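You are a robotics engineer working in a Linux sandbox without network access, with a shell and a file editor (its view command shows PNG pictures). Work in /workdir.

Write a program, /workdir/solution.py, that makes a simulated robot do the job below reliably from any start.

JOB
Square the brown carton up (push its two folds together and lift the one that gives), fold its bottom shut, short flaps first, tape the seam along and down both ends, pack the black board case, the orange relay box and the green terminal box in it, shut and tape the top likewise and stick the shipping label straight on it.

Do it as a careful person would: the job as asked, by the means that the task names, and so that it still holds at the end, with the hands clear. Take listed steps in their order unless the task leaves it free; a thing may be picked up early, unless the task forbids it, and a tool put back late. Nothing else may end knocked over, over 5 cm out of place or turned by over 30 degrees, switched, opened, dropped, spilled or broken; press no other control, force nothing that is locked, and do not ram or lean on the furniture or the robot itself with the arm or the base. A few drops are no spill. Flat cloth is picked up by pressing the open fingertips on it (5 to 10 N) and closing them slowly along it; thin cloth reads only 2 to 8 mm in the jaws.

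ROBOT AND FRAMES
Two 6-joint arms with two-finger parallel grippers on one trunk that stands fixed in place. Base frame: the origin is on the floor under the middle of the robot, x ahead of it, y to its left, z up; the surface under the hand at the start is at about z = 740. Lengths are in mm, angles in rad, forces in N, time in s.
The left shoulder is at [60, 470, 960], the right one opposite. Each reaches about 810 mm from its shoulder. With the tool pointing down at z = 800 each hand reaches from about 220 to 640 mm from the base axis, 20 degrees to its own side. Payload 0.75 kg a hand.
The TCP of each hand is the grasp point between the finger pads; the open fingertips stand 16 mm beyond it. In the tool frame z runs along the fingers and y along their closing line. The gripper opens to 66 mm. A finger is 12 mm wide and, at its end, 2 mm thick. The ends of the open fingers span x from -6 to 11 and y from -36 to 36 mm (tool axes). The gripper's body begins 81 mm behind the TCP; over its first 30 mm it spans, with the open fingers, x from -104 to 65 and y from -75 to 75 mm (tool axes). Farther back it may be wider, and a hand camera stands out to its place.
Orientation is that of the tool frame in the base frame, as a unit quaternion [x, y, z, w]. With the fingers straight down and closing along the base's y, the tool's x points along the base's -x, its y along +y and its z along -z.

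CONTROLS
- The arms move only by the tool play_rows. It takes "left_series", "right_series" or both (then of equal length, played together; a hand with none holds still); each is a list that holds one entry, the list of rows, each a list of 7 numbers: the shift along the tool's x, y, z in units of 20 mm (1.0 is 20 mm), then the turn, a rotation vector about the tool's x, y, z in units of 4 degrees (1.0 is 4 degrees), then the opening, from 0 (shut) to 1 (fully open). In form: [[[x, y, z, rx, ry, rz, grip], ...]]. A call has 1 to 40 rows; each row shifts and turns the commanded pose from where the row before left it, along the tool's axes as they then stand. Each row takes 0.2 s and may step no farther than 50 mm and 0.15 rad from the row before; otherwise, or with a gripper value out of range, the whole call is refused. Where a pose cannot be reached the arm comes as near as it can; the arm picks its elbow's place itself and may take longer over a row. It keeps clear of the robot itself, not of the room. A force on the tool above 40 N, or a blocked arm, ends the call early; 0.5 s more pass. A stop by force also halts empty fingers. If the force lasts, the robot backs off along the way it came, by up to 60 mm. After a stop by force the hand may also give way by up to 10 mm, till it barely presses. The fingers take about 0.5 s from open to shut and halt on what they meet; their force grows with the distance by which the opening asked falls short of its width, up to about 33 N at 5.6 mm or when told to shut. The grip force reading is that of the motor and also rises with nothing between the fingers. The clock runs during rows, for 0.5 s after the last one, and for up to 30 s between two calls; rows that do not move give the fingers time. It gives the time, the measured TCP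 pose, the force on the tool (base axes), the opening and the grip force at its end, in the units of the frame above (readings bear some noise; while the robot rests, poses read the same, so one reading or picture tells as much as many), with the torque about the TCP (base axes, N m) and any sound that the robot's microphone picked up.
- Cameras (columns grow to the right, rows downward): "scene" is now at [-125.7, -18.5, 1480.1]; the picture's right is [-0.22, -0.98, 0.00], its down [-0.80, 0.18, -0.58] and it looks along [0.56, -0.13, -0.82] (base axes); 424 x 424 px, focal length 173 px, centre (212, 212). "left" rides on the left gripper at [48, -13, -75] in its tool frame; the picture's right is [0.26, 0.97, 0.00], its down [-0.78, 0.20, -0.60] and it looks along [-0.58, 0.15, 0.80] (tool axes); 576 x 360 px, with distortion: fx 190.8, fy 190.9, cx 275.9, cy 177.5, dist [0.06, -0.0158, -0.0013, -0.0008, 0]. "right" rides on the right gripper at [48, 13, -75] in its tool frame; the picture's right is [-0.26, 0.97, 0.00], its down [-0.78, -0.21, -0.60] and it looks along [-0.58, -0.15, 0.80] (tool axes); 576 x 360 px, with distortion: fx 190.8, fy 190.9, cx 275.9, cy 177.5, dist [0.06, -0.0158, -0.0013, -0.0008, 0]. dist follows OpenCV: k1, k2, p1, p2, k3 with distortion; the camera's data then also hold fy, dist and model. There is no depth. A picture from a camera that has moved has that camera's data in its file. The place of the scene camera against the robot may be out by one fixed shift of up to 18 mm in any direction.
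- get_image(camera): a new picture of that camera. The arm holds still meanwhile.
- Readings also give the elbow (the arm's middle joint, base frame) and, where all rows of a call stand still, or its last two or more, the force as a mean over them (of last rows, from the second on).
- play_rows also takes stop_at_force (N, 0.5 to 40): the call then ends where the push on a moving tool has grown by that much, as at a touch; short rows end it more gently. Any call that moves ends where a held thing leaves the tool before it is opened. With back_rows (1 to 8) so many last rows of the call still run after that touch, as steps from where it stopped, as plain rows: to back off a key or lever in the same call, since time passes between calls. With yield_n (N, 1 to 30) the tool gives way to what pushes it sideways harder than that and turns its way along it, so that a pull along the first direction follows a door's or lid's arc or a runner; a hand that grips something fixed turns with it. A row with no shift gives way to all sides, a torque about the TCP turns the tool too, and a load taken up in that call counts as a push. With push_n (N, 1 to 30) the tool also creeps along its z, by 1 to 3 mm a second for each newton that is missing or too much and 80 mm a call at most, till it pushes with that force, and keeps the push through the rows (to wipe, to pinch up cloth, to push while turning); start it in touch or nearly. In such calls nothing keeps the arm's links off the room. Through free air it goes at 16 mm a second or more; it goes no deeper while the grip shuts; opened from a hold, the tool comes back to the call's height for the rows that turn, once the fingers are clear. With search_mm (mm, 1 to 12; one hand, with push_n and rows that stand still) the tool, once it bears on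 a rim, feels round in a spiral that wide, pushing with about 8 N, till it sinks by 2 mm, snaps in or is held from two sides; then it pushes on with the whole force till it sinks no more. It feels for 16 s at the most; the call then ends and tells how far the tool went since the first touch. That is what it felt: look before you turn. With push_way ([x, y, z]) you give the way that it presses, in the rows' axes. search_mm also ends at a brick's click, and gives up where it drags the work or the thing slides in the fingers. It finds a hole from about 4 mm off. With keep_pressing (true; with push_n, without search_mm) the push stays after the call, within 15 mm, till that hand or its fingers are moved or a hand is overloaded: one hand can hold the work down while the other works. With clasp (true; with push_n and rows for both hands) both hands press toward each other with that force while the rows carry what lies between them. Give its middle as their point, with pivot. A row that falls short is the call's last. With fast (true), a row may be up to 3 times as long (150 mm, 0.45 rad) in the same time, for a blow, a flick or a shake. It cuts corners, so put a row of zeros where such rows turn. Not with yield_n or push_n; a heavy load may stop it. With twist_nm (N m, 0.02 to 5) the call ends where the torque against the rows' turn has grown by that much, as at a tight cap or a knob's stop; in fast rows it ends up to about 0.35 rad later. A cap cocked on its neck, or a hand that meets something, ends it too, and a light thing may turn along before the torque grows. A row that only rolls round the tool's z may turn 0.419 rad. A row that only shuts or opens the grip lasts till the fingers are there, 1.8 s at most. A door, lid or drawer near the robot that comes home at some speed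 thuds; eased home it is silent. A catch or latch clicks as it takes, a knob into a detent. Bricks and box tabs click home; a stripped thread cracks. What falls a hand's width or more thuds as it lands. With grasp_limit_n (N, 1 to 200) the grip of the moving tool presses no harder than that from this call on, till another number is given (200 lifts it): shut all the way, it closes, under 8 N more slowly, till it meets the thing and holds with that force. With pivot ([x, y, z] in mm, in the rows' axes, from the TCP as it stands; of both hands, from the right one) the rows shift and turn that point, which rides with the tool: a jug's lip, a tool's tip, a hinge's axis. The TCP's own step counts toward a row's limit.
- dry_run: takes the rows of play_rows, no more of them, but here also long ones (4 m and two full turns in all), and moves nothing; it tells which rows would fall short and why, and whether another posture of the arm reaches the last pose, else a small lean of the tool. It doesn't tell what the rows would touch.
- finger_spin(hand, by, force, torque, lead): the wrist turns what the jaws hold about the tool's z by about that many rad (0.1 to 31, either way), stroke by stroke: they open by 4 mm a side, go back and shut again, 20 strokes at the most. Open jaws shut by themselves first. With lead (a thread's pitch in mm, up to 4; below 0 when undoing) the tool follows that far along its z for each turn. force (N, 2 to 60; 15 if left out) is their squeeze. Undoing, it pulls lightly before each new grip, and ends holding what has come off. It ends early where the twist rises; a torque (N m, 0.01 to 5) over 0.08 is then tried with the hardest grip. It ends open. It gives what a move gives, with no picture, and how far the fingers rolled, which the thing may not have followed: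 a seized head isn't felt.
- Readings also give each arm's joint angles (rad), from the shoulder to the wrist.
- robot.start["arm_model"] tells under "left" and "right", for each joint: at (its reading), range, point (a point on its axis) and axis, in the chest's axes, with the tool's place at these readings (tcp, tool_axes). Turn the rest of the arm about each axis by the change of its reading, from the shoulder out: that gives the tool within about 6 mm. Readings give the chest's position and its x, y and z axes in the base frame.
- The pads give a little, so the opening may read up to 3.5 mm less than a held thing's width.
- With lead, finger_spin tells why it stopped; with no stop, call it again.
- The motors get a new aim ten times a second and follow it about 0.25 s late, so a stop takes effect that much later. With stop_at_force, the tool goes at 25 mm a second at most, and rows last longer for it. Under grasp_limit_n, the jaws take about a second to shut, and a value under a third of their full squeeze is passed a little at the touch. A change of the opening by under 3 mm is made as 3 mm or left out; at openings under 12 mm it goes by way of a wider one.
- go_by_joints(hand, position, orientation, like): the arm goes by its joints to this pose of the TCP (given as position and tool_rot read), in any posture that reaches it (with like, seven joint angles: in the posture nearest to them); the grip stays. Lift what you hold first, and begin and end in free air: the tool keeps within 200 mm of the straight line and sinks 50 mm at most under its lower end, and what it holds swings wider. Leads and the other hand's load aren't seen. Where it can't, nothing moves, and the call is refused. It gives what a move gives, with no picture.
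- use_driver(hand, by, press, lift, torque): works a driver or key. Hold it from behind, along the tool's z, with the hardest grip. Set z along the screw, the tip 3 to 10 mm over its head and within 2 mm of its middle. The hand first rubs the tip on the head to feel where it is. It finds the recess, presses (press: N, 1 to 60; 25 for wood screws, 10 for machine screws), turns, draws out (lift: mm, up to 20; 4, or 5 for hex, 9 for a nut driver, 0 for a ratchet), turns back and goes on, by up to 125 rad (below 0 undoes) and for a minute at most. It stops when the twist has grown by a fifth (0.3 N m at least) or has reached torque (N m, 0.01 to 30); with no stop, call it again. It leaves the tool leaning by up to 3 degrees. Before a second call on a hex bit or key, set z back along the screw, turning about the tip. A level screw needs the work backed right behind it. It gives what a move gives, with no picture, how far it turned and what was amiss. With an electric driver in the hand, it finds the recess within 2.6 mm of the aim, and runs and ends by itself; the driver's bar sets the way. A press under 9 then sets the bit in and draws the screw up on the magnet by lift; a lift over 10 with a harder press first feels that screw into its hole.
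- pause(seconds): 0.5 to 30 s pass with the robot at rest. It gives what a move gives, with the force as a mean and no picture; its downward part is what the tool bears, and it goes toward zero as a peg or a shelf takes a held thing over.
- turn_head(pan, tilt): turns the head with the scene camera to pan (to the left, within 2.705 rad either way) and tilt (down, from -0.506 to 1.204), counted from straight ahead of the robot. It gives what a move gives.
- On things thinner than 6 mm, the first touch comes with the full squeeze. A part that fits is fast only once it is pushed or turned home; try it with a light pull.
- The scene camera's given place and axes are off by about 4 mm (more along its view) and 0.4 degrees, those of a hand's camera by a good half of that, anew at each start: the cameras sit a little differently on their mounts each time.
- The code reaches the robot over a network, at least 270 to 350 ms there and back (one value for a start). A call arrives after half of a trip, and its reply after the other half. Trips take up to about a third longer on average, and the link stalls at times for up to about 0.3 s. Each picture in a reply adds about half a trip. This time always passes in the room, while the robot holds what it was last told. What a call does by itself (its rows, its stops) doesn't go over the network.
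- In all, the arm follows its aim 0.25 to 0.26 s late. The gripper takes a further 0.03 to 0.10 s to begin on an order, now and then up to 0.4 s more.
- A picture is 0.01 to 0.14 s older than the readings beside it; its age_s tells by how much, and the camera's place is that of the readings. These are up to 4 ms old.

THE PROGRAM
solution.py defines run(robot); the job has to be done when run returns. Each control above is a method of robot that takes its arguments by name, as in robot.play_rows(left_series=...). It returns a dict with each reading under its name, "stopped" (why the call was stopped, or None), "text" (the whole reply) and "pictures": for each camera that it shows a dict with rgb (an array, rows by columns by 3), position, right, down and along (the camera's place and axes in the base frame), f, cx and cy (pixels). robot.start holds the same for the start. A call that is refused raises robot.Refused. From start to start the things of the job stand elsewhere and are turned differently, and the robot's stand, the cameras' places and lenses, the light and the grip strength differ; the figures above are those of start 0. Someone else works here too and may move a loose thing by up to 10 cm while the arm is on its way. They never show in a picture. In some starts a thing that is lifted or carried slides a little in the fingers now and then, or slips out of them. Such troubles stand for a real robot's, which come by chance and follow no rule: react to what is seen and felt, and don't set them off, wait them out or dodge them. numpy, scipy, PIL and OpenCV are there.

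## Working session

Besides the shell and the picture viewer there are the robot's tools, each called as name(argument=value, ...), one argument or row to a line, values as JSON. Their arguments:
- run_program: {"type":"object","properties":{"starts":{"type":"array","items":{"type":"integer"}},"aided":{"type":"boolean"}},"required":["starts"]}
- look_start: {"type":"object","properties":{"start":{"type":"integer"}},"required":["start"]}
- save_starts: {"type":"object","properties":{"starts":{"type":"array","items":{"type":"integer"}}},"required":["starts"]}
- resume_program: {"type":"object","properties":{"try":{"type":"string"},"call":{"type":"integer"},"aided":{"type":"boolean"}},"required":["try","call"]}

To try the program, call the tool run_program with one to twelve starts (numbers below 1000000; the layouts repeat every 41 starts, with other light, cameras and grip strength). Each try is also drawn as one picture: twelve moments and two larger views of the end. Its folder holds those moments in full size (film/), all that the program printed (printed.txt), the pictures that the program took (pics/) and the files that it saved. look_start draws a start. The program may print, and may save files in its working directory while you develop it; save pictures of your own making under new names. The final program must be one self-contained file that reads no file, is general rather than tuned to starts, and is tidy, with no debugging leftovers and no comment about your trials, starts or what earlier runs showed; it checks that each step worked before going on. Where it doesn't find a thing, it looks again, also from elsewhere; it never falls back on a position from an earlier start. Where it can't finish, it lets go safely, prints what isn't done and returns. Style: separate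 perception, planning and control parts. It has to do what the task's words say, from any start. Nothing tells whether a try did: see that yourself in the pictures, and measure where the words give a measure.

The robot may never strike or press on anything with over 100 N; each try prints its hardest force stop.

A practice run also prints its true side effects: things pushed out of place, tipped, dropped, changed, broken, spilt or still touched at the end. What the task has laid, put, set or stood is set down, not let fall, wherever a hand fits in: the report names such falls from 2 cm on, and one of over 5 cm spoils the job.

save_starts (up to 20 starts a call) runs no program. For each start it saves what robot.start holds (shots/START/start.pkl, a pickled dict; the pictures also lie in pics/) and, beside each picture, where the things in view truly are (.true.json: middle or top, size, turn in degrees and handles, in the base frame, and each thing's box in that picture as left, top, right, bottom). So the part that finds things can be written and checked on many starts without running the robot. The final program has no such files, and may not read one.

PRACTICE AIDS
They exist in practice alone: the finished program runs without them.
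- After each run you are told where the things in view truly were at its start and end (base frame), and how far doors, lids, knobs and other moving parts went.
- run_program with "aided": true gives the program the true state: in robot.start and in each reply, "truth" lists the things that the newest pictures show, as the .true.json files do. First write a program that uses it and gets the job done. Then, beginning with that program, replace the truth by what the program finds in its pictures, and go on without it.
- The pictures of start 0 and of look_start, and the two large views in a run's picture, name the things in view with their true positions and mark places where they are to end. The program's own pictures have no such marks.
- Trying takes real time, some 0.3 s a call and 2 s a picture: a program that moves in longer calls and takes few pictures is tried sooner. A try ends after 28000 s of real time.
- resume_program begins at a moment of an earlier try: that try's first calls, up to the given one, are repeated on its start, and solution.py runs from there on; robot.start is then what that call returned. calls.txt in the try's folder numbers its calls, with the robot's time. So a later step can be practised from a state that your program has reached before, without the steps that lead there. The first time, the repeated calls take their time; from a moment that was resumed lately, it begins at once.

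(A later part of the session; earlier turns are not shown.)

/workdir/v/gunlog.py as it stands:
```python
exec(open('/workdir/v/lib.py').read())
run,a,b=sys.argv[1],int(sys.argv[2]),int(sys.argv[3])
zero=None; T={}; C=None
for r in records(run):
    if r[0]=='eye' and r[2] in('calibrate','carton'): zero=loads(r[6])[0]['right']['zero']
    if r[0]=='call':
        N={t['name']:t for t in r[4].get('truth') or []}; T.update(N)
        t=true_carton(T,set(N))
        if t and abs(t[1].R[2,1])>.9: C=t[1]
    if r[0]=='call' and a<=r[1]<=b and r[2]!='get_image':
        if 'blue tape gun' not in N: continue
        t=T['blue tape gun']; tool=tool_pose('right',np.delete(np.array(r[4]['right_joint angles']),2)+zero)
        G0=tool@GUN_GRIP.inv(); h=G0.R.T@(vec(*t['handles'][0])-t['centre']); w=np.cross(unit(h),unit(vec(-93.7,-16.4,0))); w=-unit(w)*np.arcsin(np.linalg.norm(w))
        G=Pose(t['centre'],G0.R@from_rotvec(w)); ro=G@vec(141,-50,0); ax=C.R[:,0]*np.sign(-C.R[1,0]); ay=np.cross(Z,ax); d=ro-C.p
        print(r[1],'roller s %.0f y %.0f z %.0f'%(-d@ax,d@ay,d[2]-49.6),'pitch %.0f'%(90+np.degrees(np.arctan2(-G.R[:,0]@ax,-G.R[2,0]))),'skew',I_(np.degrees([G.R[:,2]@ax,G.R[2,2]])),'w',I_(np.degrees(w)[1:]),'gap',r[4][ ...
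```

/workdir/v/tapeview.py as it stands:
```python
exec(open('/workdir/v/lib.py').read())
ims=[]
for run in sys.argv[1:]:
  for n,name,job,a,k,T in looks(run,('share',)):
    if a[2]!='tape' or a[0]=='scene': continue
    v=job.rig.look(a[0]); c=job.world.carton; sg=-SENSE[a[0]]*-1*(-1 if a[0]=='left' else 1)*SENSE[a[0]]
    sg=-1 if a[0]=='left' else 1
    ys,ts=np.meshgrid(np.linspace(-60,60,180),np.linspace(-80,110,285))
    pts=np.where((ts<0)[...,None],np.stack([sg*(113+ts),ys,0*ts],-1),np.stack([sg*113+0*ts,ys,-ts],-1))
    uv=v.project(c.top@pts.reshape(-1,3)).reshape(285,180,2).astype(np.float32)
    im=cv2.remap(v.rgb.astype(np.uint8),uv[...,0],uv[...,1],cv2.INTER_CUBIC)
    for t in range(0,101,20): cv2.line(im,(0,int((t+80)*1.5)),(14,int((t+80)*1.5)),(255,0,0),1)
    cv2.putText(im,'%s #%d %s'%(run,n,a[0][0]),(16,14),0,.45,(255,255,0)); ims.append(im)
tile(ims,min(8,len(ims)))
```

```bash
cd /workdir && ./lg last 201 400 | cut -c1-170 | tail -90; python3 v/gunlog.py last 201 400 | tail -50; python3 v/tapeview.py last
```

```text
*240 carton bu (382 -186 -62) a88 (90 90 90 90) err(0 1 0 -0) a88 f0.97
#241 L(358 -138 931) e(2 -3 0)1 F(1 -3 25) R(405 -214 1141) e(-1 -2 7)2 F(0 0 1) g21.8
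#242 right
#243 scene
#244 left
*244 gun_grip (1 -0 3)(-1 -5 -0) f0.83
#245 scene
*245 carton bu (382 -186 -62) a87 (90 90 90 90) err(0 1 0 -0) a88 f0.96
#246 L(358 -138 930) e(2 -3 -0)1 F(-0 0 24) R(404 -215 1138) e(0 -3 3)2 F(2 3 -10) g21.8
#247 R(402 -212 1138) e(-2 1 3)0 F(-4 -6 -5) g21.8
#248 R(405 -213 1136) e(1 -0 0)0 F(-5 -6 -6) g21.8
!#249 L(358 -138 929) e(2 -3 -2)1 F(-0 0 24) R(405 -212 1125) e(1 1 2)1 F(-1 1 7) g21.8 heard: rip
!#250 L(358 -139 929) e(2 -4 -1)1 F(2 -4 26) R(397 -191 1116) e(6 -3 0)2 F(-2 -1 6) g21.8 heard: rip
!#251 L(358 -139 930) e(3 -4 -1)1 F(2 -2 26) R(406 -213 1116) e(4 -3 0)2 F(1 6 4) g21.8 heard: rip
#252 L(358 -139 931) e(3 -4 0)1 F(-3 3 25) R(503 -400 1080) e(-32 60 80)27 F(-6 2 -2) g21.8 |carton (822 -341 873) y-94 t0
#253 L(358 -139 929) e(3 -4 -1)1 F(-1 2 24) R(536 -462 1001) e(2 -2 1)3 F(-7 2 -1) g21.8
#254 right
#255 scene
#256 left
*256 gun_grip (-3 1 3)(1 -4 0) f0.71
#257 scene
*257 carton bu (382 -186 -62) a87 (90 90 90 90) err(0 1 0 -0) a88 f0.86
#258 L(358 -139 929) e(3 -4 -1)1 F(-2 1 25) R(533 -460 996) e(1 -1 -1)2 F(1 -2 1) g21.8
#259 R(533 -459 997) e(0 0 -1)0 F(8 -4 -12) g21.8
!#260 L(359 -139 930) e(3 -4 -1)1 F(-4 8 23) R(526 -443 995) e(-0 4 0)3 F(6 -6 -2) g22.4 heard: rip
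!#261 L(359 -139 930) e(3 -4 -1)1 F(-3 8 22) R(526 -442 972) e(0 5 -2)3 F(2 -6 0) g22.4 heard: rip
#262 L(359 -139 930) e(4 -4 -1)1 F(-3 6 22) R(526 -442 960) e(-0 5 -1)3 F(5 -7 2) g22.4
#263 L(360 -139 930) e(4 -4 -1)1 F(3 -6 26) R(474 -343 1118) e(10 -15 -5)5 F(9 -1 -5) g21.8
#264 L(359 -139 929) e(4 -4 -1)1 F(2 -6 24) R(466 -328 1122) e(2 0 -1)1 F(11 0 -4) g21.8
#265 right
#266 scene
#267 left
*267 gun_grip (-1 -0 4)(-0 -6 -2) f0.65
#268 scene
*268 carton bu (382 -186 -62) a87 (90 90 90 90) err(0 1 0 -0) a88 f0.95
#269 L(359 -139 931) e(4 -4 0)1 F(3 -4 25) R(463 -327 1123) e(0 2 -2)1 F(2 1 -10) g21.8
#270 R(463 -329 1127) e(0 -1 2)0 F(4 0 -8) g21.8
#271 R(462 -328 1124) e(-1 0 -1)0 F(1 2 -0) g21.8
!#272 L(359 -138 930) e(4 -3 -1)1 F(1 -3 26) R(465 -330 1112) e(2 -2 -1)3 F(3 1 7) g21.8 heard: snap, rip
!#273 L(359 -138 930) e(4 -3 -0)1 F(-5 10 21) R(466 -331 1102) e(0 2 -4)2 F(0 1 7) g21.8 heard: rip
!#274 L(359 -138 929) e(4 -3 -1)1 F(-4 7 23) R(422 -250 1103) e(1 -1 -3)2 F(-4 -7 3) g21.8 heard: rip, rip
!#275 L(334 -89 981) e(2 -2 -3)0 |carton (312 -217 864) y-62 t90 heard: rip
#276 scene
*276 carton bu (381 -184 -63) a87 (90 90 90 90) err(-1 0 0 0) a88 f0.97
#277 L(334 -89 981) e(2 -2 -3)0
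#278 L(401 -85 959) e(1 -4 0)0
#279 L(399 -82 956) e(-1 -0 -3)0
#280 L(399 -79 958) e(-1 2 -0)0
#281 L(402 -81 959) e(2 -0 0)0
#282 L(402 -81 930) e(2 -0 1)0
#283 L(402 -83 928) e(2 -2 -0)1 F(-8 6 22)
!#284 L(404 -84 927) e(4 -3 -1)1 F(-0 -1 22) R(378 -165 1105) e(2 -2 -0)0 F(-1 -9 4) g21.8 heard: rip, rip
#285 L(403 -85 927) e(3 -4 -1)1 F(-1 0 22) R(275 28 1088) e(31 -63 83)27 F(0 -10 -5) g21.8
#286 L(403 -85 927) e(3 -4 -1)1 F(-1 0 22) R(244 90 1008) e(0 -1 4)2 F(0 -9 -2) g21.8
#287 right
#288 scene
#289 left
*289 gun_grip (-2 -0 6)(1 -4 0) f0.81
#290 scene
*290 carton bu (381 -185 -62) a87 (90 90 90 90) err(-1 -0 0 1) a88 f1.00
#291 L(403 -85 927) e(3 -4 -1)1 F(-0 0 22) R(239 87 1007) e(-1 -0 3)2 F(-1 14 -9) g21.8
#292 R(239 86 1005) e(-1 -1 1)1 F(0 -11 -2) g21.8
#293 R(239 88 1002) e(-1 1 -2)0 F(-0 -12 -2) g21.8
#294 R(240 87 1004) e(-1 1 -0)0 F(0 12 -10) g21.8
!#295 L(403 -84 928) e(3 -3 -1)1 F(1 -3 22) R(253 74 1004) e(6 -1 2)2 F(-3 15 -6) g22.8 heard: rip
!#296 L(404 -83 928) e(4 -2 -1)1 F(0 -3 22) R(253 70 991) e(5 -2 0)1 F(-2 7 2) g22.8 heard: rip
#297 L(404 -83 928) e(4 -2 -1)1 F(1 -1 23) R(258 64 985) e(7 -2 1)2 F(-2 9 -2) g22.8
!#298 L(404 -83 927) e(4 -2 -1)1 F(1 0 23) R(292 -9 1162) e(-52 101 -18)6 F(-0 13 -4) g21.8 heard: snap
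#299 L(404 -83 927) e(4 -2 -1)1 F(1 -1 22) R(344 -106 1183) e(0 3 3)2 F(3 11 -3) g21.8
#300 L(416 -19 968) e(2 -1 2)0
#301 R(487 -619 917) e(1 -1 2)1 F(-5 5 0) g21.8
#302 R(488 -621 875) e(2 -3 0)2 F(-6 4 2) g21.8
#303 R(409 -651 769) e(4 -2 1)3 g21.8
#304 R(408 -651 769) e(2 -2 0)3
#305 R(405 -664 838) e(2 -1 1)2
#306 scene |gun (467 -639 769) y-4 t0
*306 carton bu (380 -185 -63) a87 (90 90 90 90) err(0 0 0 -0) a88 f0.97
#307 scene
*307 share scene tape 1.0
#308 L(415 -17 973) e(1 1 7)1
#309 L(311 -47 921) e(2 -2 -3)0
#310 left
*310 share left tape 1.0
#311 R(406 -666 841) e(3 -3 4)3
#312 R(472 -511 1372) e(-2 -0 1)0
#313 J R(483 -512 1218) e(10 -1 -153)46
#314 R(460 -344 889) e(-0 -0 0)0
#315 right
*315 share right tape 1.0
@end (#315, 769 s, cpu 17)
247 roller s -47 y -1 z 24 pitch 76 skew (-0 1) w (4 0) gap 21.8 
248 roller s -51 y 0 z 22 pitch 76 skew (-1 1) w (5 -0) gap 21.8 
249 roller s -52 y 0 z 12 pitch 75 skew (-1 1) w (4 0) gap 21.8 rip
250 roller s -73 y 2 z 12 pitch 63 skew (-2 1) w (4 -1) gap 21.8 rip
251 roller s -98 y -2 z 12 pitch 62 skew (-2 1) w (4 0) gap 21.8 rip
252 roller s -132 y -3 z 2 pitch 115 skew (1 1) w (4 0) gap 21.8 
253 roller s -144 y -2 z -16 pitch 139 skew (1 1) w (4 1) gap 21.8 
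258 roller s -143 y 3 z -23 pitch 138 skew (0 -2) w (4 1) gap 21.8 
259 roller s -136 y 3 z -17 pitch 141 skew (0 -1) w (4 1) gap 21.8 
260 roller s -127 y 1 z -32 pitch 136 skew (1 -1) w (4 5) gap 22.4 rip
261 roller s -127 y 2 z -56 pitch 136 skew (1 -1) w (4 6) gap 22.4 rip
262 roller s -127 y 1 z -69 pitch 135 skew (1 -1) w (4 6) gap 22.4 
263 roller s -112 y 9 z 14 pitch 101 skew (1 -2) w (6 2) gap 21.8 
264 roller s -104 y 8 z 15 pitch 98 skew (1 -2) w (6 1) gap 21.8 
269 roller s -94 y -1 z 19 pitch 100 skew (1 -0) w (6 1) gap 21.8 
270 roller s -100 y -1 z 20 pitch 99 skew (0 0) w (6 1) gap 21.8 
271 roller s -101 y -3 z 18 pitch 98 skew (1 0) w (6 1) gap 21.8 
272 roller s -91 y -0 z 11 pitch 102 skew (-0 0) w (5 -1) gap 21.8 snap, rip
273 roller s -70 y -2 z 12 pitch 109 skew (1 0) w (6 -1) gap 21.8 rip
274 roller s 19 y -7 z 11 pitch 108 skew (1 2) w (5 -1) gap 21.8 rip, rip
275 roller s 20 y -6 z 11 pitch 108 skew (2 2) w (5 -1) gap 21.8 rip
277 roller s 21 y -8 z 12 pitch 109 skew (2 2) w (4 -1) gap 21.8 
278 roller s 22 y -8 z 12 pitch 109 skew (2 2) w (4 -1) gap 21.8 
279 roller s 22 y -8 z 12 pitch 109 skew (2 2) w (4 -1) gap 21.8 
280 roller s 22 y -8 z 12 pitch 109 skew (2 2) w (4 -1) gap 21.8 
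281 roller s 22 y -8 z 12 pitch 109 skew (2 2) w (4 -1) gap 21.8 
282 roller s 22 y -8 z 12 pitch 109 skew (2 2) w (4 -1) gap 21.8 
283 roller s 22 y -7 z 11 pitch 108 skew (2 1) w (5 -1) gap 21.8 
284 roller s 105 y -8 z 10 pitch 107 skew (1 3) w (4 -1) gap 21.8 rip, rip
285 roller s 138 y -8 z 0 pitch 51 skew (-1 2) w (4 -0) gap 21.8 
286 roller s 144 y -5 z -21 pitch 26 skew (-1 0) w (5 -1) gap 21.8 
291 roller s 139 y -2 z -16 pitch 24 skew (2 1) w (4 -1) gap 21.8 
292 roller s 135 y -3 z -13 pitch 23 skew (2 1) w (4 -0) gap 21.8 
293 roller s 137 y -1 z -16 pitch 23 skew (2 1) w (4 -1) gap 21.8 
294 roller s 135 y -2 z -14 pitch 22 skew (2 1) w (4 -1) gap 21.8 
295 roller s 125 y -7 z -23 pitch 26 skew (-2 2) w (1 -5) gap 22.8 rip
296 roller s 126 y -8 z -41 pitch 28 skew (-1 2) w (2 -5) gap 22.8 rip
297 roller s 127 y -5 z -58 pitch 32 skew (-1 2) w (2 -6) gap 22.8 
298 roller s 192 y 9 z 49 pitch 80 skew (3 -3) w (7 -1) gap 21.8 snap
299 roller s 98 y 11 z 68 pitch 84 skew (3 -3) w (7 -1) gap 21.8 
300 roller s 96 y 12 z 68 pitch 84 skew (3 -4) w (8 -1) gap 21.8 
301 roller s -585 y -56 z -120 pitch 31 skew (25 8) w (7 -0) gap 21.8 
302 roller s -590 y -54 z -158 pitch 29 skew (25 8) w (8 -0) gap 21.8 
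303 roller s -562 y -39 z -146 pitch 0 skew (10 56) w (2 1) gap 21.8 
304 roller s -556 y -35 z -159 pitch 4 skew (10 56) w (4 3) gap 41.6 
305 roller s -556 y -35 z -159 pitch 4 skew (11 56) w (4 4) gap 41.6 
308 roller s -556 y -35 z -159 pitch 4 skew (11 56) w (4 4) gap 41.6 
309 roller s -556 y -35 z -159 pitch 4 skew (10 56) w (4 4) gap 41.6 
311 roller s -556 y -35 z -159 pitch 4 skew (10 56) w (4 4) gap 65.7 
314 roller s -556 y -35 z -130 pitch -4 skew (-11 56) w (-31 67) gap 65.7 
```

View /workdir/v/a.png

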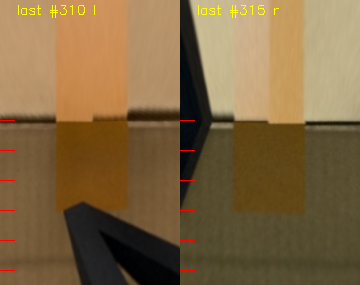

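```bash
cd /workdir && ./mk && cat lg
```

```text
02:52:20 2556 lines
#!/usr/bin/env python3
"""lg RUN [FROM [TO]] : whole log between calls; lg RUN s|e : summary / events only. RUN: last, 58, 58_17, _17 ; 58* = all starts"""
import sys,os,glob,re,time
ds=glob.glob('/workdir/runs/*'); num=lambda d:int(os.path.basename(d).split('_')[0]); run=sys.argv[1]; a=sys.argv[2:]
if run.startswith('_'): ds=[max((d for d in ds if d.endswith('_start'+run[1:])),key=num)]
elif '_' in run: x,y=run.split('_'); ds=[d for d in ds if num(d)==int(x) and d.endswith('_start'+y)]
elif '-' in run: x,y=run.split('-'); ds=sorted(d for d in ds if int(x)<=num(d)<=int(y))
else: n=max(map(num,ds)) if run=='last' else int(run); ds=sorted(d for d in ds if num(d)==n)
mode=a.pop(0) if a and a[0] in 'se' else ''; lo=int(a[0]) if a else 0; hi=int(a[1]) if len(a)>1 else 10**9
print(time.strftime('%T'))
for d in ds:
    print('==',os.path.basename(d)); n=0; step=''
    for l in open(d+'/log.txt'):
        m=re.match(r'!?[#*](\d+)',l) or re.search(r'^@.*#(\d+)',l)
        if m: n=int(m.group(1))
        if not lo<=n<=hi or mode and l[0]=='#' or mode=='e' and l[0]=='*' and ' NO' not in l and 'layout' not in l: continue
        l=re.sub(' +',' ',l.rstrip())[:200]
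        if mode=='e' and l[0]=='@' and l[:4]!='@end': step=l; continue
        if step and l[:4]!='@end': print(step)
        step=''; print(l)
```

run_program(
  starts=[1,2,3,5,8,13,14,19,25,27],
  aided=true,
)

```text
start 1: the program ran to its end; ended at 1171 s after 480 calls; force stops 4, the hardest at 45 N; side effects: none; picture: runs/065_start1/film.png
truly, at the start (base frame, mm): brown carton middle [418.0, -223.0, 742.0], turned -88.0 degrees; black board case middle [355.0, 125.0, 753.0], turned -2.0 degrees; brown carton inside top [376.0, -224.0, 818.0], turned -88.0 degrees; orange relay box middle [303.0, -67.0, 757.0], turned -179.0 degrees; green terminal box middle [476.0, -50.0, 755.0], turned 150.0 degrees; shipping label middle [506.0, 129.0, 815.0], turned -106.0 degrees; brown carton left bottom flap middle [334.0, -191.0, 748.0], turned to 0.0 degrees (shut 90.0, open 0.0); brown carton front bottom flap middle [332.0, -226.0, 742.0], turned to 0.0 degrees (shut 90.0, open 0.0); brown carton left wall middle [416.0, -188.0, 748.0], turned to 2.0 degrees (shut 90.0, open 0.0); brown carton back bottom flap middle [338.0, -376.0, 751.0], turned to 0.0 degrees (shut 90.0, open 0.0); brown carton back wall middle [424.0, -372.0, 751.0], turned to 178.0 degrees (shut 90.0, open 0.0); brown carton left top flap middle [499.0, -184.0, 748.0], turned to 0.0 degrees (shut 90.0, open 0.0); brown carton front top flap middle [504.0, -219.0, 742.0], turned to 0.0 degrees (shut 90.0, open 0.0); brown carton back top flap middle [510.0, -369.0, 751.0], turned to 0.0 degrees (shut 90.0, open 0.0); label feeder middle [531.0, 122.0, 777.0], turned -106.0 degrees; blue tape gun middle [466.0, -541.0, 769.0], turned -16.0 degrees
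truly, at the end (base frame, mm): brown carton middle [318.0, -303.0, 864.0], turned -61.0 degrees; black board case middle [355.0, 125.0, 753.0], turned -2.0 degrees; brown carton inside top [385.0, -266.0, 906.0], turned -61.0 degrees; orange relay box middle [603.0, -161.0, 757.0], turned -1.0 degrees; green terminal box middle [473.0, 15.0, 755.0], turned -179.0 degrees; shipping label middle [506.0, 129.0, 815.0], turned -106.0 degrees; brown carton front bottom flap middle [352.0, -284.0, 912.0], turned to 89.8 degrees (shut 90.0, open 0.0); brown carton back bottom flap middle [421.0, -249.0, 912.0], turned to 89.9 degrees (shut 90.0, open 0.0)
truly, parts that move: brown carton left bottom flap turns from 90 (shut) to 0 (open) degrees: 0 at the start, 0 to 99.7 on the way, 89.7 at the end; brown carton front bottom flap turns from 90 (shut) to 0 (open) degrees: 0 at the start, -0.6 to 90.3 on the way, 89.8 at the end; brown carton left wall turns from 90 (shut) to 0 (open) degrees: 2 at the start, 2 to 135.1 on the way, 88.9 at the end; brown carton back bottom flap turns from 90 (shut) to 0 (open) degrees: 0 at the start, -1.6 to 90.3 on the way, 89.9 at the end; brown carton back wall turns from 90 (shut) to 0 (open) degrees: 178 at the start, 45 to 178 on the way, 91.1 at the end; brown carton left top flap turns from 90 (shut) to 0 (open) degrees: 0 at the start, 0 to 4.7 on the way, 1.4 at the end; brown carton front top flap turns from 90 (shut) to 0 (open) degrees: 0 at the start, -2.1 to 0.9 on the way, -0.7 at the end; brown carton back top flap turns from 90 (shut) to 0 (open) degrees: 0 at the start, -2.9 to 7.4 on the way, 7.4 at the end

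start 2: the program ran to its end; ended at 1318 s after 561 calls; force stops 1, the hardest at 40 N; side effects: sp boards was dropped, not set down; picture: runs/065_start2/film.png
truly, at the start (base frame, mm): brown carton middle [386.0, -93.0, 742.0], turned -72.0 degrees; black board case middle [463.0, 256.0, 753.0], turned 63.0 degrees; brown carton inside top [346.0, -106.0, 818.0], turned -72.0 degrees; orange relay box middle [345.0, 115.0, 757.0], turned -28.0 degrees; green terminal box middle [501.0, 108.0, 755.0], turned -76.0 degrees; shipping label middle [612.0, 158.0, 815.0], turned -76.0 degrees; brown carton left bottom flap middle [296.0, -86.0, 748.0], turned to 0.0 degrees (shut 90.0, open 0.0); brown carton front bottom flap middle [304.0, -120.0, 742.0], turned to 0.0 degrees (shut 90.0, open 0.0); brown carton left wall middle [375.0, -60.0, 748.0], turned to 2.0 degrees (shut 90.0, open 0.0); brown carton back bottom flap middle [351.0, -263.0, 751.0], turned to 0.0 degrees (shut 90.0, open 0.0); brown carton back wall middle [433.0, -236.0, 751.0], turned to 178.0 degrees (shut 90.0, open 0.0); brown carton left top flap middle [453.0, -34.0, 748.0], turned to 0.0 degrees (shut 90.0, open 0.0); brown carton front top flap middle [468.0, -66.0, 742.0], turned to 0.0 degrees (shut 90.0, open 0.0); brown carton back top flap middle [515.0, -208.0, 751.0], turned to 0.0 degrees (shut 90.0, open 0.0); label feeder middle [637.0, 164.0, 777.0], turned -76.0 degrees
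truly, at the end (base frame, mm): brown carton middle [455.0, -282.0, 790.0], turned -111.0 degrees; black board case middle [327.0, 88.0, 753.0], turned -51.0 degrees; orange relay box middle [381.0, 147.0, 757.0], turned -61.0 degrees; green terminal box middle [501.0, 108.0, 755.0], turned -76.0 degrees; shipping label middle [612.0, 158.0, 815.0], turned -76.0 degrees; brown carton right top flap middle [343.0, -359.0, 873.0], turned to -0.0 degrees (shut 90.0, open 0.0)
truly, parts that move: brown carton left bottom flap turns from 90 (shut) to 0 (open) degrees: 0 at the start, 0 to 104.2 on the way, 89.7 at the end; brown carton front bottom flap turns from 90 (shut) to 0 (open) degrees: 0 at the start, 0 to 90.4 on the way, 89.9 at the end; brown carton left wall turns from 90 (shut) to 0 (open) degrees: 2 at the start, 2 to 135.1 on the way, 90.2 at the end; brown carton back bottom flap turns from 90 (shut) to 0 (open) degrees: 0 at the start, -3.6 to 90.3 on the way, 89.9 at the end; brown carton back wall turns from 90 (shut) to 0 (open) degrees: 178 at the start, 45 to 178 on the way, 89.8 at the end; brown carton left top flap turns from 90 (shut) to 0 (open) degrees: 0 at the start, 0 to 0 on the way, 0 at the end; brown carton front top flap turns from 90 (shut) to 0 (open) degrees: 0 at the start, -2.8 to 9.7 on the way, 1.4 at the end; brown carton back top flap turns from 90 (shut) to 0 (open) degrees: 0 at the start, -63.7 to 2.5 on the way, -30.8 at the end

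start 3: the program ran to its end; ended at 1290 s after 490 calls; force stops 1, the hardest at 40 N; side effects: none; picture: runs/065_start3/film.png
truly, at the start (base frame, mm): brown carton middle [343.0, -222.0, 742.0], turned -80.0 degrees; black board case middle [340.0, 75.0, 753.0], turned -82.0 degrees; brown carton inside top [301.0, -229.0, 818.0], turned -80.0 degrees; orange relay box middle [442.0, 131.0, 757.0], turned -170.0 degrees; green terminal box middle [300.0, -47.0, 755.0], turned 121.0 degrees; shipping label middle [463.0, -10.0, 815.0], turned -75.0 degrees; brown carton back wall middle [370.0, -369.0, 751.0], turned to 178.0 degrees (shut 90.0, open 0.0); brown carton back top flap middle [455.0, -354.0, 751.0], turned to 0.0 degrees (shut 90.0, open 0.0); brown carton back bottom flap middle [285.0, -385.0, 751.0], turned to 0.0 degrees (shut 90.0, open 0.0); label feeder middle [488.0, -3.0, 777.0], turned -75.0 degrees; blue tape gun middle [476.0, -656.0, 769.0], turned 9.0 degrees; carton leaflet middle [683.0, -328.0, 873.0], turned -87.0 degrees; brown carton front top flap middle [428.0, -206.0, 742.0], turned to 0.0 degrees (shut 90.0, open 0.0); brown carton left wall middle [337.0, -187.0, 748.0], turned to 2.0 degrees (shut 90.0, open 0.0); brown carton left top flap middle [418.0, -172.0, 748.0], turned to 0.0 degrees (shut 90.0, open 0.0); brown carton front bottom flap middle [258.0, -237.0, 742.0], turned to 0.0 degrees (shut 90.0, open 0.0)
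truly, at the end (base frame, mm): brown carton middle [283.0, -215.0, 864.0], turned -67.0 degrees; black board case middle [340.0, 75.0, 753.0], turned -82.0 degrees; brown carton inside top [354.0, -185.0, 906.0], turned -67.0 degrees; orange relay box middle [442.0, 131.0, 757.0], turned -170.0 degrees; green terminal box middle [535.0, -107.0, 755.0], turned 90.0 degrees; shipping label middle [463.0, -10.0, 815.0], turned -75.0 degrees
truly, parts that move: brown carton back wall turns from 90 (shut) to 0 (open) degrees: 178 at the start, 45 to 178 on the way, 92.5 at the end; brown carton back top flap turns from 90 (shut) to 0 (open) degrees: 0 at the start, -1.5 to 1.5 on the way, -0.4 at the end; brown carton back bottom flap turns from 90 (shut) to 0 (open) degrees: 0 at the start, -1.6 to 90.3 on the way, 90.3 at the end; brown carton front top flap turns from 90 (shut) to 0 (open) degrees: 0 at the start, -3.2 to 1.1 on the way, 0.3 at the end; brown carton left wall turns from 90 (shut) to 0 (open) degrees: 2 at the start, 2 to 135 on the way, 87.5 at the end; brown carton left top flap turns from 90 (shut) to 0 (open) degrees: 0 at the start, 0 to 0 on the way, 0 at the end; brown carton front bottom flap turns from 90 (shut) to 0 (open) degrees: 0 at the start, -1.2 to 90.3 on the way, 90.3 at the end; brown carton left bottom flap turns from 90 (shut) to 0 (open) degrees: 0 at the start, 0 to 100.7 on the way, 90 at the end

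start 5: the program ran to its end; ended at 876 s after 398 calls; force stops 3, the hardest at 45 N; side effects: none; picture: runs/065_start5/film.png
truly, at the start (base frame, mm): black board case middle [373.0, 312.0, 753.0], turned -4.0 degrees; brown carton inside top [438.0, -21.0, 818.0], turned -126.0 degrees; orange relay box middle [340.0, 151.0, 757.0], turned 79.0 degrees; green terminal box middle [436.0, 206.0, 755.0], turned 1.0 degrees; shipping label middle [594.0, 204.0, 815.0], turned -94.0 degrees; brown carton back bottom flap middle [314.0, -117.0, 751.0], turned to 0.0 degrees (shut 90.0, open 0.0); brown carton back wall middle [384.0, -168.0, 751.0], turned to 178.0 degrees (shut 90.0, open 0.0); brown carton front bottom flap middle [402.0, 4.0, 742.0], turned to 0.0 degrees (shut 90.0, open 0.0); brown carton left bottom flap middle [425.0, 31.0, 748.0], turned to 0.0 degrees (shut 90.0, open 0.0); brown carton left wall middle [492.0, -18.0, 748.0], turned to 2.0 degrees (shut 90.0, open 0.0); brown carton back top flap middle [454.0, -218.0, 751.0], turned to 0.0 degrees (shut 90.0, open 0.0); brown carton front top flap middle [542.0, -97.0, 742.0], turned to 0.0 degrees (shut 90.0, open 0.0); brown carton left top flap middle [559.0, -66.0, 748.0], turned to 0.0 degrees (shut 90.0, open 0.0); label feeder middle [620.0, 202.0, 777.0], turned -94.0 degrees; blue tape gun middle [453.0, -396.0, 769.0], turned 11.0 degrees
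truly, at the end (base frame, mm): brown carton middle [321.0, -199.0, 864.0], turned -59.0 degrees; black board case middle [373.0, 312.0, 753.0], turned -4.0 degrees; brown carton inside top [387.0, -160.0, 906.0], turned -59.0 degrees; orange relay box middle [338.0, 177.0, 757.0], turned 0.0 degrees; green terminal box middle [436.0, 206.0, 755.0], turned 1.0 degrees; shipping label middle [594.0, 204.0, 815.0], turned -94.0 degrees
truly, parts that move: brown carton back bottom flap turns from 90 (shut) to 0 (open) degrees: 0 at the start, -1.6 to 90.3 on the way, 90.2 at the end; brown carton back wall turns from 90 (shut) to 0 (open) degrees: 178 at the start, 45 to 178 on the way, 92.4 at the end; brown carton front bottom flap turns from 90 (shut) to 0 (open) degrees: 0 at the start, -0.9 to 90.4 on the way, 90 at the end; brown carton left bottom flap turns from 90 (shut) to 0 (open) degrees: 0 at the start, 0 to 101.5 on the way, 89.9 at the end; brown carton left wall turns from 90 (shut) to 0 (open) degrees: 2 at the start, 2 to 135.1 on the way, 87.6 at the end; brown carton back top flap turns from 90 (shut) to 0 (open) degrees: 0 at the start, -1.4 to 5.4 on the way, 5.4 at the end; brown carton front top flap turns from 90 (shut) to 0 (open) degrees: 0 at the start, -3 to 1.8 on the way, 0 at the end; brown carton left top flap turns from 90 (shut) to 0 (open) degrees: 0 at the start, 0 to 0.6 on the way, 0.3 at the end

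start 8: the program ran to its end; ended at 1106 s after 495 calls; force stops 4, the hardest at 47 N; side effects: none; picture: runs/065_start8/film.png
truly, at the start (base frame, mm): brown carton middle [466.0, -261.0, 742.0], turned -83.0 degrees; black board case middle [417.0, 14.0, 753.0], turned -42.0 degrees; brown carton inside top [424.0, -265.0, 818.0], turned -83.0 degrees; orange relay box middle [564.0, 131.0, 757.0], turned 112.0 degrees; green terminal box middle [342.0, -122.0, 755.0], turned -112.0 degrees; shipping label middle [577.0, 1.0, 815.0], turned -87.0 degrees; brown carton back bottom flap middle [398.0, -419.0, 751.0], turned to 0.0 degrees (shut 90.0, open 0.0); brown carton front bottom flap middle [380.0, -270.0, 742.0], turned to 0.0 degrees (shut 90.0, open 0.0); brown carton left bottom flap middle [380.0, -235.0, 748.0], turned to 0.0 degrees (shut 90.0, open 0.0); brown carton back wall middle [483.0, -409.0, 751.0], turned to 178.0 degrees (shut 90.0, open 0.0); brown carton left wall middle [462.0, -226.0, 748.0], turned to 2.0 degrees (shut 90.0, open 0.0); brown carton back top flap middle [569.0, -400.0, 751.0], turned to 0.0 degrees (shut 90.0, open 0.0); brown carton front top flap middle [552.0, -251.0, 742.0], turned to 0.0 degrees (shut 90.0, open 0.0); brown carton left top flap middle [544.0, -216.0, 748.0], turned to 0.0 degrees (shut 90.0, open 0.0); blue tape gun middle [541.0, -595.0, 769.0], turned -17.0 degrees; label feeder middle [603.0, 3.0, 777.0], turned -87.0 degrees
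truly, at the end (base frame, mm): brown carton middle [306.0, -210.0, 864.0], turned -64.0 degrees; black board case middle [440.0, 26.0, 753.0], turned -61.0 degrees; brown carton inside top [375.0, -176.0, 906.0], turned -64.0 degrees; orange relay box middle [564.0, 131.0, 757.0], turned 112.0 degrees; green terminal box middle [340.0, 109.0, 755.0], turned 0.0 degrees; shipping label middle [577.0, 1.0, 815.0], turned -87.0 degrees
truly, parts that move: brown carton back bottom flap turns from 90 (shut) to 0 (open) degrees: 0 at the start, -1.6 to 90.3 on the way, 90.2 at the end; brown carton front bottom flap turns from 90 (shut) to 0 (open) degrees: 0 at the start, -0.2 to 90.3 on the way, 90 at the end; brown carton left bottom flap turns from 90 (shut) to 0 (open) degrees: 0 at the start, 0 to 98.4 on the way, 89.9 at the end; brown carton back wall turns from 90 (shut) to 0 (open) degrees: 178 at the start, 45 to 178 on the way, 92.3 at the end; brown carton left wall turns from 90 (shut) to 0 (open) degrees: 2 at the start, 2 to 135.1 on the way, 87.7 at the end; brown carton back top flap turns from 90 (shut) to 0 (open) degrees: 0 at the start, -2 to 6.1 on the way, 6.1 at the end; brown carton front top flap turns from 90 (shut) to 0 (open) degrees: 0 at the start, -2.5 to 2.8 on the way, -0.5 at the end; brown carton left top flap turns from 90 (shut) to 0 (open) degrees: 0 at the start, 0 to 0.2 on the way, 0.1 at the end

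start 13: the program ran to its end; ended at 1367 s after 551 calls; force stops 0; side effects: none; picture: runs/065_start13/film.png
truly, at the start (base frame, mm): brown carton middle [455.0, -192.0, 742.0], turned -88.0 degrees; black board case middle [354.0, 124.0, 753.0], turned 17.0 degrees; brown carton inside top [413.0, -193.0, 818.0], turned -88.0 degrees; orange relay box middle [362.0, -22.0, 757.0], turned -5.0 degrees; green terminal box middle [499.0, -11.0, 755.0], turned -92.0 degrees; shipping label middle [609.0, 25.0, 815.0], turned -79.0 degrees; brown carton back bottom flap middle [373.0, -344.0, 751.0], turned to 0.0 degrees (shut 90.0, open 0.0); brown carton back wall middle [460.0, -341.0, 751.0], turned to 178.0 degrees (shut 90.0, open 0.0); brown carton front bottom flap middle [369.0, -194.0, 742.0], turned to 0.0 degrees (shut 90.0, open 0.0); brown carton back top flap middle [546.0, -339.0, 751.0], turned to 0.0 degrees (shut 90.0, open 0.0); brown carton left bottom flap middle [372.0, -159.0, 748.0], turned to 0.0 degrees (shut 90.0, open 0.0); brown carton left wall middle [454.0, -156.0, 748.0], turned to 2.0 degrees (shut 90.0, open 0.0); brown carton front top flap middle [541.0, -189.0, 742.0], turned to 0.0 degrees (shut 90.0, open 0.0); brown carton left top flap middle [536.0, -154.0, 748.0], turned to 0.0 degrees (shut 90.0, open 0.0); label feeder middle [634.0, 30.0, 777.0], turned -79.0 degrees; carton leaflet middle [822.0, -341.0, 873.0], turned -94.0 degrees
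truly, at the end (base frame, mm): brown carton middle [457.0, -278.0, 790.0], turned -111.0 degrees; black board case middle [409.0, -193.0, 760.0], turned -29.0 degrees; orange relay box middle [436.0, 70.0, 757.0], turned 30.0 degrees; green terminal box middle [501.0, 15.0, 755.0], turned -118.0 degrees; shipping label middle [609.0, 25.0, 815.0], turned -79.0 degrees; brown carton right top flap middle [344.0, -359.0, 872.0], turned to 0.0 degrees (shut 90.0, open 0.0)
truly, parts that move: brown carton back bottom flap turns from 90 (shut) to 0 (open) degrees: 0 at the start, -1.8 to 90.3 on the way, 89.9 at the end; brown carton back wall turns from 90 (shut) to 0 (open) degrees: 178 at the start, 45 to 178 on the way, 92.4 at the end; brown carton front bottom flap turns from 90 (shut) to 0 (open) degrees: 0 at the start, 0 to 90.3 on the way, 89.9 at the end; brown carton back top flap turns from 90 (shut) to 0 (open) degrees: 0 at the start, -69.6 to 1.8 on the way, -34.2 at the end; brown carton left bottom flap turns from 90 (shut) to 0 (open) degrees: 0 at the start, 0 to 98.3 on the way, 89.7 at the end; brown carton left wall turns from 90 (shut) to 0 (open) degrees: 2 at the start, 2 to 135.1 on the way, 87.6 at the end; brown carton front top flap turns from 90 (shut) to 0 (open) degrees: 0 at the start, -2 to 3.3 on the way, 1.3 at the end; brown carton left top flap turns from 90 (shut) to 0 (open) degrees: 0 at the start, 0 to 0 on the way, 0 at the end

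start 14: the program ran to its end; ended at 1176 s after 485 calls; force stops 4, the hardest at 46 N; side effects: none; picture: runs/065_start14/film.png
truly, at the start (base frame, mm): black board case middle [382.0, 118.0, 753.0], turned 82.0 degrees; brown carton inside top [386.0, -294.0, 818.0], turned 13.0 degrees; orange relay box middle [350.0, -17.0, 757.0], turned 111.0 degrees; green terminal box middle [442.0, -47.0, 755.0], turned -7.0 degrees; shipping label middle [562.0, 90.0, 815.0], turned -106.0 degrees; brown carton left bottom flap middle [361.0, -341.0, 748.0], turned to 0.0 degrees (shut 90.0, open 0.0); brown carton front bottom flap middle [396.0, -337.0, 742.0], turned to 0.0 degrees (shut 90.0, open 0.0); brown carton left wall middle [342.0, -261.0, 748.0], turned to 2.0 degrees (shut 90.0, open 0.0); brown carton front top flap middle [356.0, -169.0, 742.0], turned to 0.0 degrees (shut 90.0, open 0.0); label feeder middle [587.0, 83.0, 777.0], turned -106.0 degrees; brown carton left top flap middle [323.0, -181.0, 748.0], turned to 0.0 degrees (shut 90.0, open 0.0); blue tape gun middle [454.0, -507.0, 769.0], turned 6.0 degrees; brown carton back top flap middle [502.0, -134.0, 751.0], turned to 0.0 degrees (shut 90.0, open 0.0); brown carton back bottom flap middle [542.0, -302.0, 751.0], turned to 0.0 degrees (shut 90.0, open 0.0); brown carton back wall middle [522.0, -218.0, 751.0], turned to 178.0 degrees (shut 90.0, open 0.0); carton leaflet middle [763.0, -314.0, 873.0], turned -99.0 degrees
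truly, at the end (base frame, mm): brown carton middle [314.0, -215.0, 864.0], turned -58.0 degrees; black board case middle [382.0, 118.0, 753.0], turned 82.0 degrees; brown carton inside top [379.0, -174.0, 906.0], turned -58.0 degrees; orange relay box middle [458.0, 44.0, 757.0], turned -180.0 degrees; green terminal box middle [536.0, -16.0, 755.0], turned 62.0 degrees; shipping label middle [562.0, 90.0, 815.0], turned -106.0 degrees
truly, parts that move: brown carton left bottom flap turns from 90 (shut) to 0 (open) degrees: 0 at the start, 0 to 104.6 on the way, 90 at the end; brown carton front bottom flap turns from 90 (shut) to 0 (open) degrees: 0 at the start, 0 to 90.3 on the way, 90.1 at the end; brown carton left wall turns from 90 (shut) to 0 (open) degrees: 2 at the start, 2 to 135.1 on the way, 89 at the end; brown carton front top flap turns from 90 (shut) to 0 (open) degrees: 0 at the start, -2.4 to 1.8 on the way, -0.3 at the end; brown carton left top flap turns from 90 (shut) to 0 (open) degrees: 0 at the start, 0 to 0.4 on the way, 0.2 at the end; brown carton back top flap turns from 90 (shut) to 0 (open) degrees: 0 at the start, -4.4 to 3.9 on the way, 3.9 at the end; brown carton back bottom flap turns from 90 (shut) to 0 (open) degrees: 0 at the start, -1.7 to 90.3 on the way, 90.2 at the end; brown carton back wall turns from 90 (shut) to 0 (open) degrees: 178 at the start, 45 to 178 on the way, 91 at the end

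start 19: the program ran to its end; ended at 1151 s after 490 calls; force stops 4, the hardest at 48 N; side effects: none; picture: runs/065_start19/film.png
truly, at the start (base frame, mm): black board case middle [364.0, 158.0, 753.0], turned -99.0 degrees; brown carton inside top [472.0, -198.0, 818.0], turned -94.0 degrees; orange relay box middle [331.0, -16.0, 757.0], turned -43.0 degrees; green terminal box middle [493.0, -19.0, 755.0], turned 78.0 degrees; shipping label middle [533.0, 107.0, 815.0], turned -62.0 degrees; brown carton back bottom flap middle [418.0, -345.0, 751.0], turned to 0.0 degrees (shut 90.0, open 0.0); brown carton back wall middle [504.0, -351.0, 751.0], turned to 178.0 degrees (shut 90.0, open 0.0); brown carton front bottom flap middle [427.0, -195.0, 742.0], turned to 0.0 degrees (shut 90.0, open 0.0); brown carton left bottom flap middle [434.0, -161.0, 748.0], turned to 0.0 degrees (shut 90.0, open 0.0); brown carton back top flap middle [590.0, -356.0, 751.0], turned to 0.0 degrees (shut 90.0, open 0.0); brown carton left wall middle [516.0, -166.0, 748.0], turned to 2.0 degrees (shut 90.0, open 0.0); brown carton front top flap middle [600.0, -207.0, 742.0], turned to 0.0 degrees (shut 90.0, open 0.0); brown carton left top flap middle [598.0, -171.0, 748.0], turned to 0.0 degrees (shut 90.0, open 0.0); blue tape gun middle [476.0, -628.0, 769.0], turned 13.0 degrees; label feeder middle [556.0, 120.0, 777.0], turned -62.0 degrees; carton leaflet middle [760.0, -196.0, 873.0], turned -93.0 degrees
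truly, at the end (base frame, mm): brown carton middle [305.0, -214.0, 864.0], turned -64.0 degrees; black board case middle [364.0, 158.0, 753.0], turned -99.0 degrees; brown carton inside top [374.0, -180.0, 906.0], turned -64.0 degrees; orange relay box middle [422.0, 72.0, 757.0], turned -149.0 degrees; green terminal box middle [483.0, 14.0, 755.0], turned 91.0 degrees; shipping label middle [533.0, 107.0, 815.0], turned -62.0 degrees
truly, parts that move: brown carton back bottom flap turns from 90 (shut) to 0 (open) degrees: 0 at the start, -1.6 to 90.3 on the way, 90.2 at the end; brown carton back wall turns from 90 (shut) to 0 (open) degrees: 178 at the start, 45 to 178 on the way, 90.9 at the end; brown carton front bottom flap turns from 90 (shut) to 0 (open) degrees: 0 at the start, -0.1 to 90.3 on the way, 90 at the end; brown carton left bottom flap turns from 90 (shut) to 0 (open) degrees: 0 at the start, 0 to 100.3 on the way, 90 at the end; brown carton back top flap turns from 90 (shut) to 0 (open) degrees: 0 at the start, -3.5 to 5.8 on the way, 5.8 at the end; brown carton left wall turns from 90 (shut) to 0 (open) degrees: 2 at the start, 2 to 135.1 on the way, 89.1 at the end; brown carton front top flap turns from 90 (shut) to 0 (open) degrees: 0 at the start, -2.2 to 3.5 on the way, -0.5 at the end; brown carton left top flap turns from 90 (shut) to 0 (open) degrees: 0 at the start, 0 to 0 on the way, 0 at the end

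start 25: the program ran to its end; ended at 966 s after 421 calls; force stops 4, the hardest at 44 N; side effects: none; picture: runs/065_start25/film.png
truly, at the start (base frame, mm): brown carton middle [459.0, -297.0, 742.0], turned -67.0 degrees; black board case middle [490.0, 24.0, 753.0], turned 70.0 degrees; brown carton inside top [420.0, -314.0, 818.0], turned -67.0 degrees; orange relay box middle [333.0, 54.0, 757.0], turned 15.0 degrees; green terminal box middle [463.0, -97.0, 755.0], turned -17.0 degrees; shipping label middle [602.0, -21.0, 815.0], turned -73.0 degrees; brown carton left bottom flap middle [369.0, -297.0, 748.0], turned to 0.0 degrees (shut 90.0, open 0.0); brown carton front bottom flap middle [379.0, -331.0, 742.0], turned to 0.0 degrees (shut 90.0, open 0.0); brown carton back bottom flap middle [438.0, -469.0, 751.0], turned to 0.0 degrees (shut 90.0, open 0.0); brown carton left wall middle [445.0, -265.0, 748.0], turned to 2.0 degrees (shut 90.0, open 0.0); label feeder middle [627.0, -13.0, 777.0], turned -73.0 degrees; brown carton back wall middle [517.0, -435.0, 751.0], turned to 178.0 degrees (shut 90.0, open 0.0); brown carton left top flap middle [521.0, -233.0, 748.0], turned to 0.0 degrees (shut 90.0, open 0.0); brown carton front top flap middle [538.0, -264.0, 742.0], turned to 0.0 degrees (shut 90.0, open 0.0); brown carton back top flap middle [597.0, -402.0, 751.0], turned to 0.0 degrees (shut 90.0, open 0.0); blue tape gun middle [478.0, -637.0, 769.0], turned -10.0 degrees
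truly, at the end (base frame, mm): brown carton middle [339.0, -227.0, 864.0], turned -60.0 degrees; black board case middle [483.0, 37.0, 753.0], turned 31.0 degrees; brown carton inside top [406.0, -188.0, 906.0], turned -60.0 degrees; orange relay box middle [379.0, 114.0, 757.0], turned 150.0 degrees; green terminal box middle [606.0, -144.0, 755.0], turned 30.0 degrees; shipping label middle [602.0, -21.0, 815.0], turned -73.0 degrees
truly, parts that move: brown carton left bottom flap turns from 90 (shut) to 0 (open) degrees: 0 at the start, 0 to 98.8 on the way, 89.8 at the end; brown carton front bottom flap turns from 90 (shut) to 0 (open) degrees: 0 at the start, 0 to 90.3 on the way, 90.1 at the end; brown carton back bottom flap turns from 90 (shut) to 0 (open) degrees: 0 at the start, -1.6 to 90.3 on the way, 90.1 at the end; brown carton left wall turns from 90 (shut) to 0 (open) degrees: 2 at the start, 2 to 135.1 on the way, 87.6 at the end; brown carton back wall turns from 90 (shut) to 0 (open) degrees: 178 at the start, 45 to 178 on the way, 92.4 at the end; brown carton left top flap turns from 90 (shut) to 0 (open) degrees: 0 at the start, 0 to 0 on the way, 0 at the end; brown carton front top flap turns from 90 (shut) to 0 (open) degrees: 0 at the start, -1.7 to 2.4 on the way, 1.5 at the end; brown carton back top flap turns from 90 (shut) to 0 (open) degrees: 0 at the start, -2.6 to 2.6 on the way, 0.5 at the end

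start 27: the program ran to its end; ended at 1185 s after 489 calls; force stops 0; side effects: none; picture: runs/065_start27/film.png
truly, at the start (base frame, mm): black board case middle [583.0, 114.0, 753.0], turned 123.0 degrees; brown carton inside top [536.0, -256.0, 818.0], turned -94.0 degrees; orange relay box middle [406.0, -81.0, 757.0], turned -23.0 degrees; green terminal box middle [365.0, 28.0, 755.0], turned -50.0 degrees; shipping label middle [537.0, -31.0, 815.0], turned -97.0 degrees; brown carton back bottom flap middle [480.0, -402.0, 751.0], turned to 0.0 degrees (shut 90.0, open 0.0); brown carton back wall middle [566.0, -408.0, 751.0], turned to 178.0 degrees (shut 90.0, open 0.0); brown carton front bottom flap middle [492.0, -252.0, 742.0], turned to 0.0 degrees (shut 90.0, open 0.0); brown carton left bottom flap middle [498.0, -218.0, 748.0], turned to 0.0 degrees (shut 90.0, open 0.0); brown carton back top flap middle [652.0, -415.0, 751.0], turned to 0.0 degrees (shut 90.0, open 0.0); brown carton left wall middle [580.0, -224.0, 748.0], turned to 2.0 degrees (shut 90.0, open 0.0); blue tape gun middle [530.0, -625.0, 769.0], turned 13.0 degrees; brown carton front top flap middle [664.0, -265.0, 742.0], turned to 0.0 degrees (shut 90.0, open 0.0); brown carton left top flap middle [662.0, -230.0, 748.0], turned to 0.0 degrees (shut 90.0, open 0.0); label feeder middle [563.0, -34.0, 777.0], turned -97.0 degrees
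truly, at the end (base frame, mm): brown carton middle [460.0, -282.0, 790.0], turned -110.0 degrees; black board case middle [407.0, -192.0, 760.0], turned -20.0 degrees; brown carton inside top [388.0, -256.0, 748.0], turned -110.0 degrees; orange relay box middle [445.0, 48.0, 757.0], turned -91.0 degrees; green terminal box middle [367.0, 86.0, 755.0], turned -61.0 degrees; shipping label middle [537.0, -31.0, 815.0], turned -97.0 degrees; brown carton right top flap middle [348.0, -364.0, 873.0], turned to 0.1 degrees (shut 90.0, open 0.0)
truly, parts that move: brown carton back bottom flap turns from 90 (shut) to 0 (open) degrees: 0 at the start, -1.7 to 90.3 on the way, 89.9 at the end; brown carton back wall turns from 90 (shut) to 0 (open) degrees: 178 at the start, 45 to 178 on the way, 92.6 at the end; brown carton front bottom flap turns from 90 (shut) to 0 (open) degrees: 0 at the start, -1.1 to 90.3 on the way, 89.9 at the end; brown carton left bottom flap turns from 90 (shut) to 0 (open) degrees: 0 at the start, 0 to 97 on the way, 89.7 at the end; brown carton back top flap turns from 90 (shut) to 0 (open) degrees: 0 at the start, -70.3 to 1.7 on the way, -34.8 at the end; brown carton left wall turns from 90 (shut) to 0 (open) degrees: 2 at the start, 2 to 135.1 on the way, 87.4 at the end; brown carton front top flap turns from 90 (shut) to 0 (open) degrees: 0 at the start, -2.7 to 2.1 on the way, 1.4 at the end; brown carton left top flap turns from 90 (shut) to 0 (open) degrees: 0 at the start, 0 to 0 on the way, 0 at the end
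```

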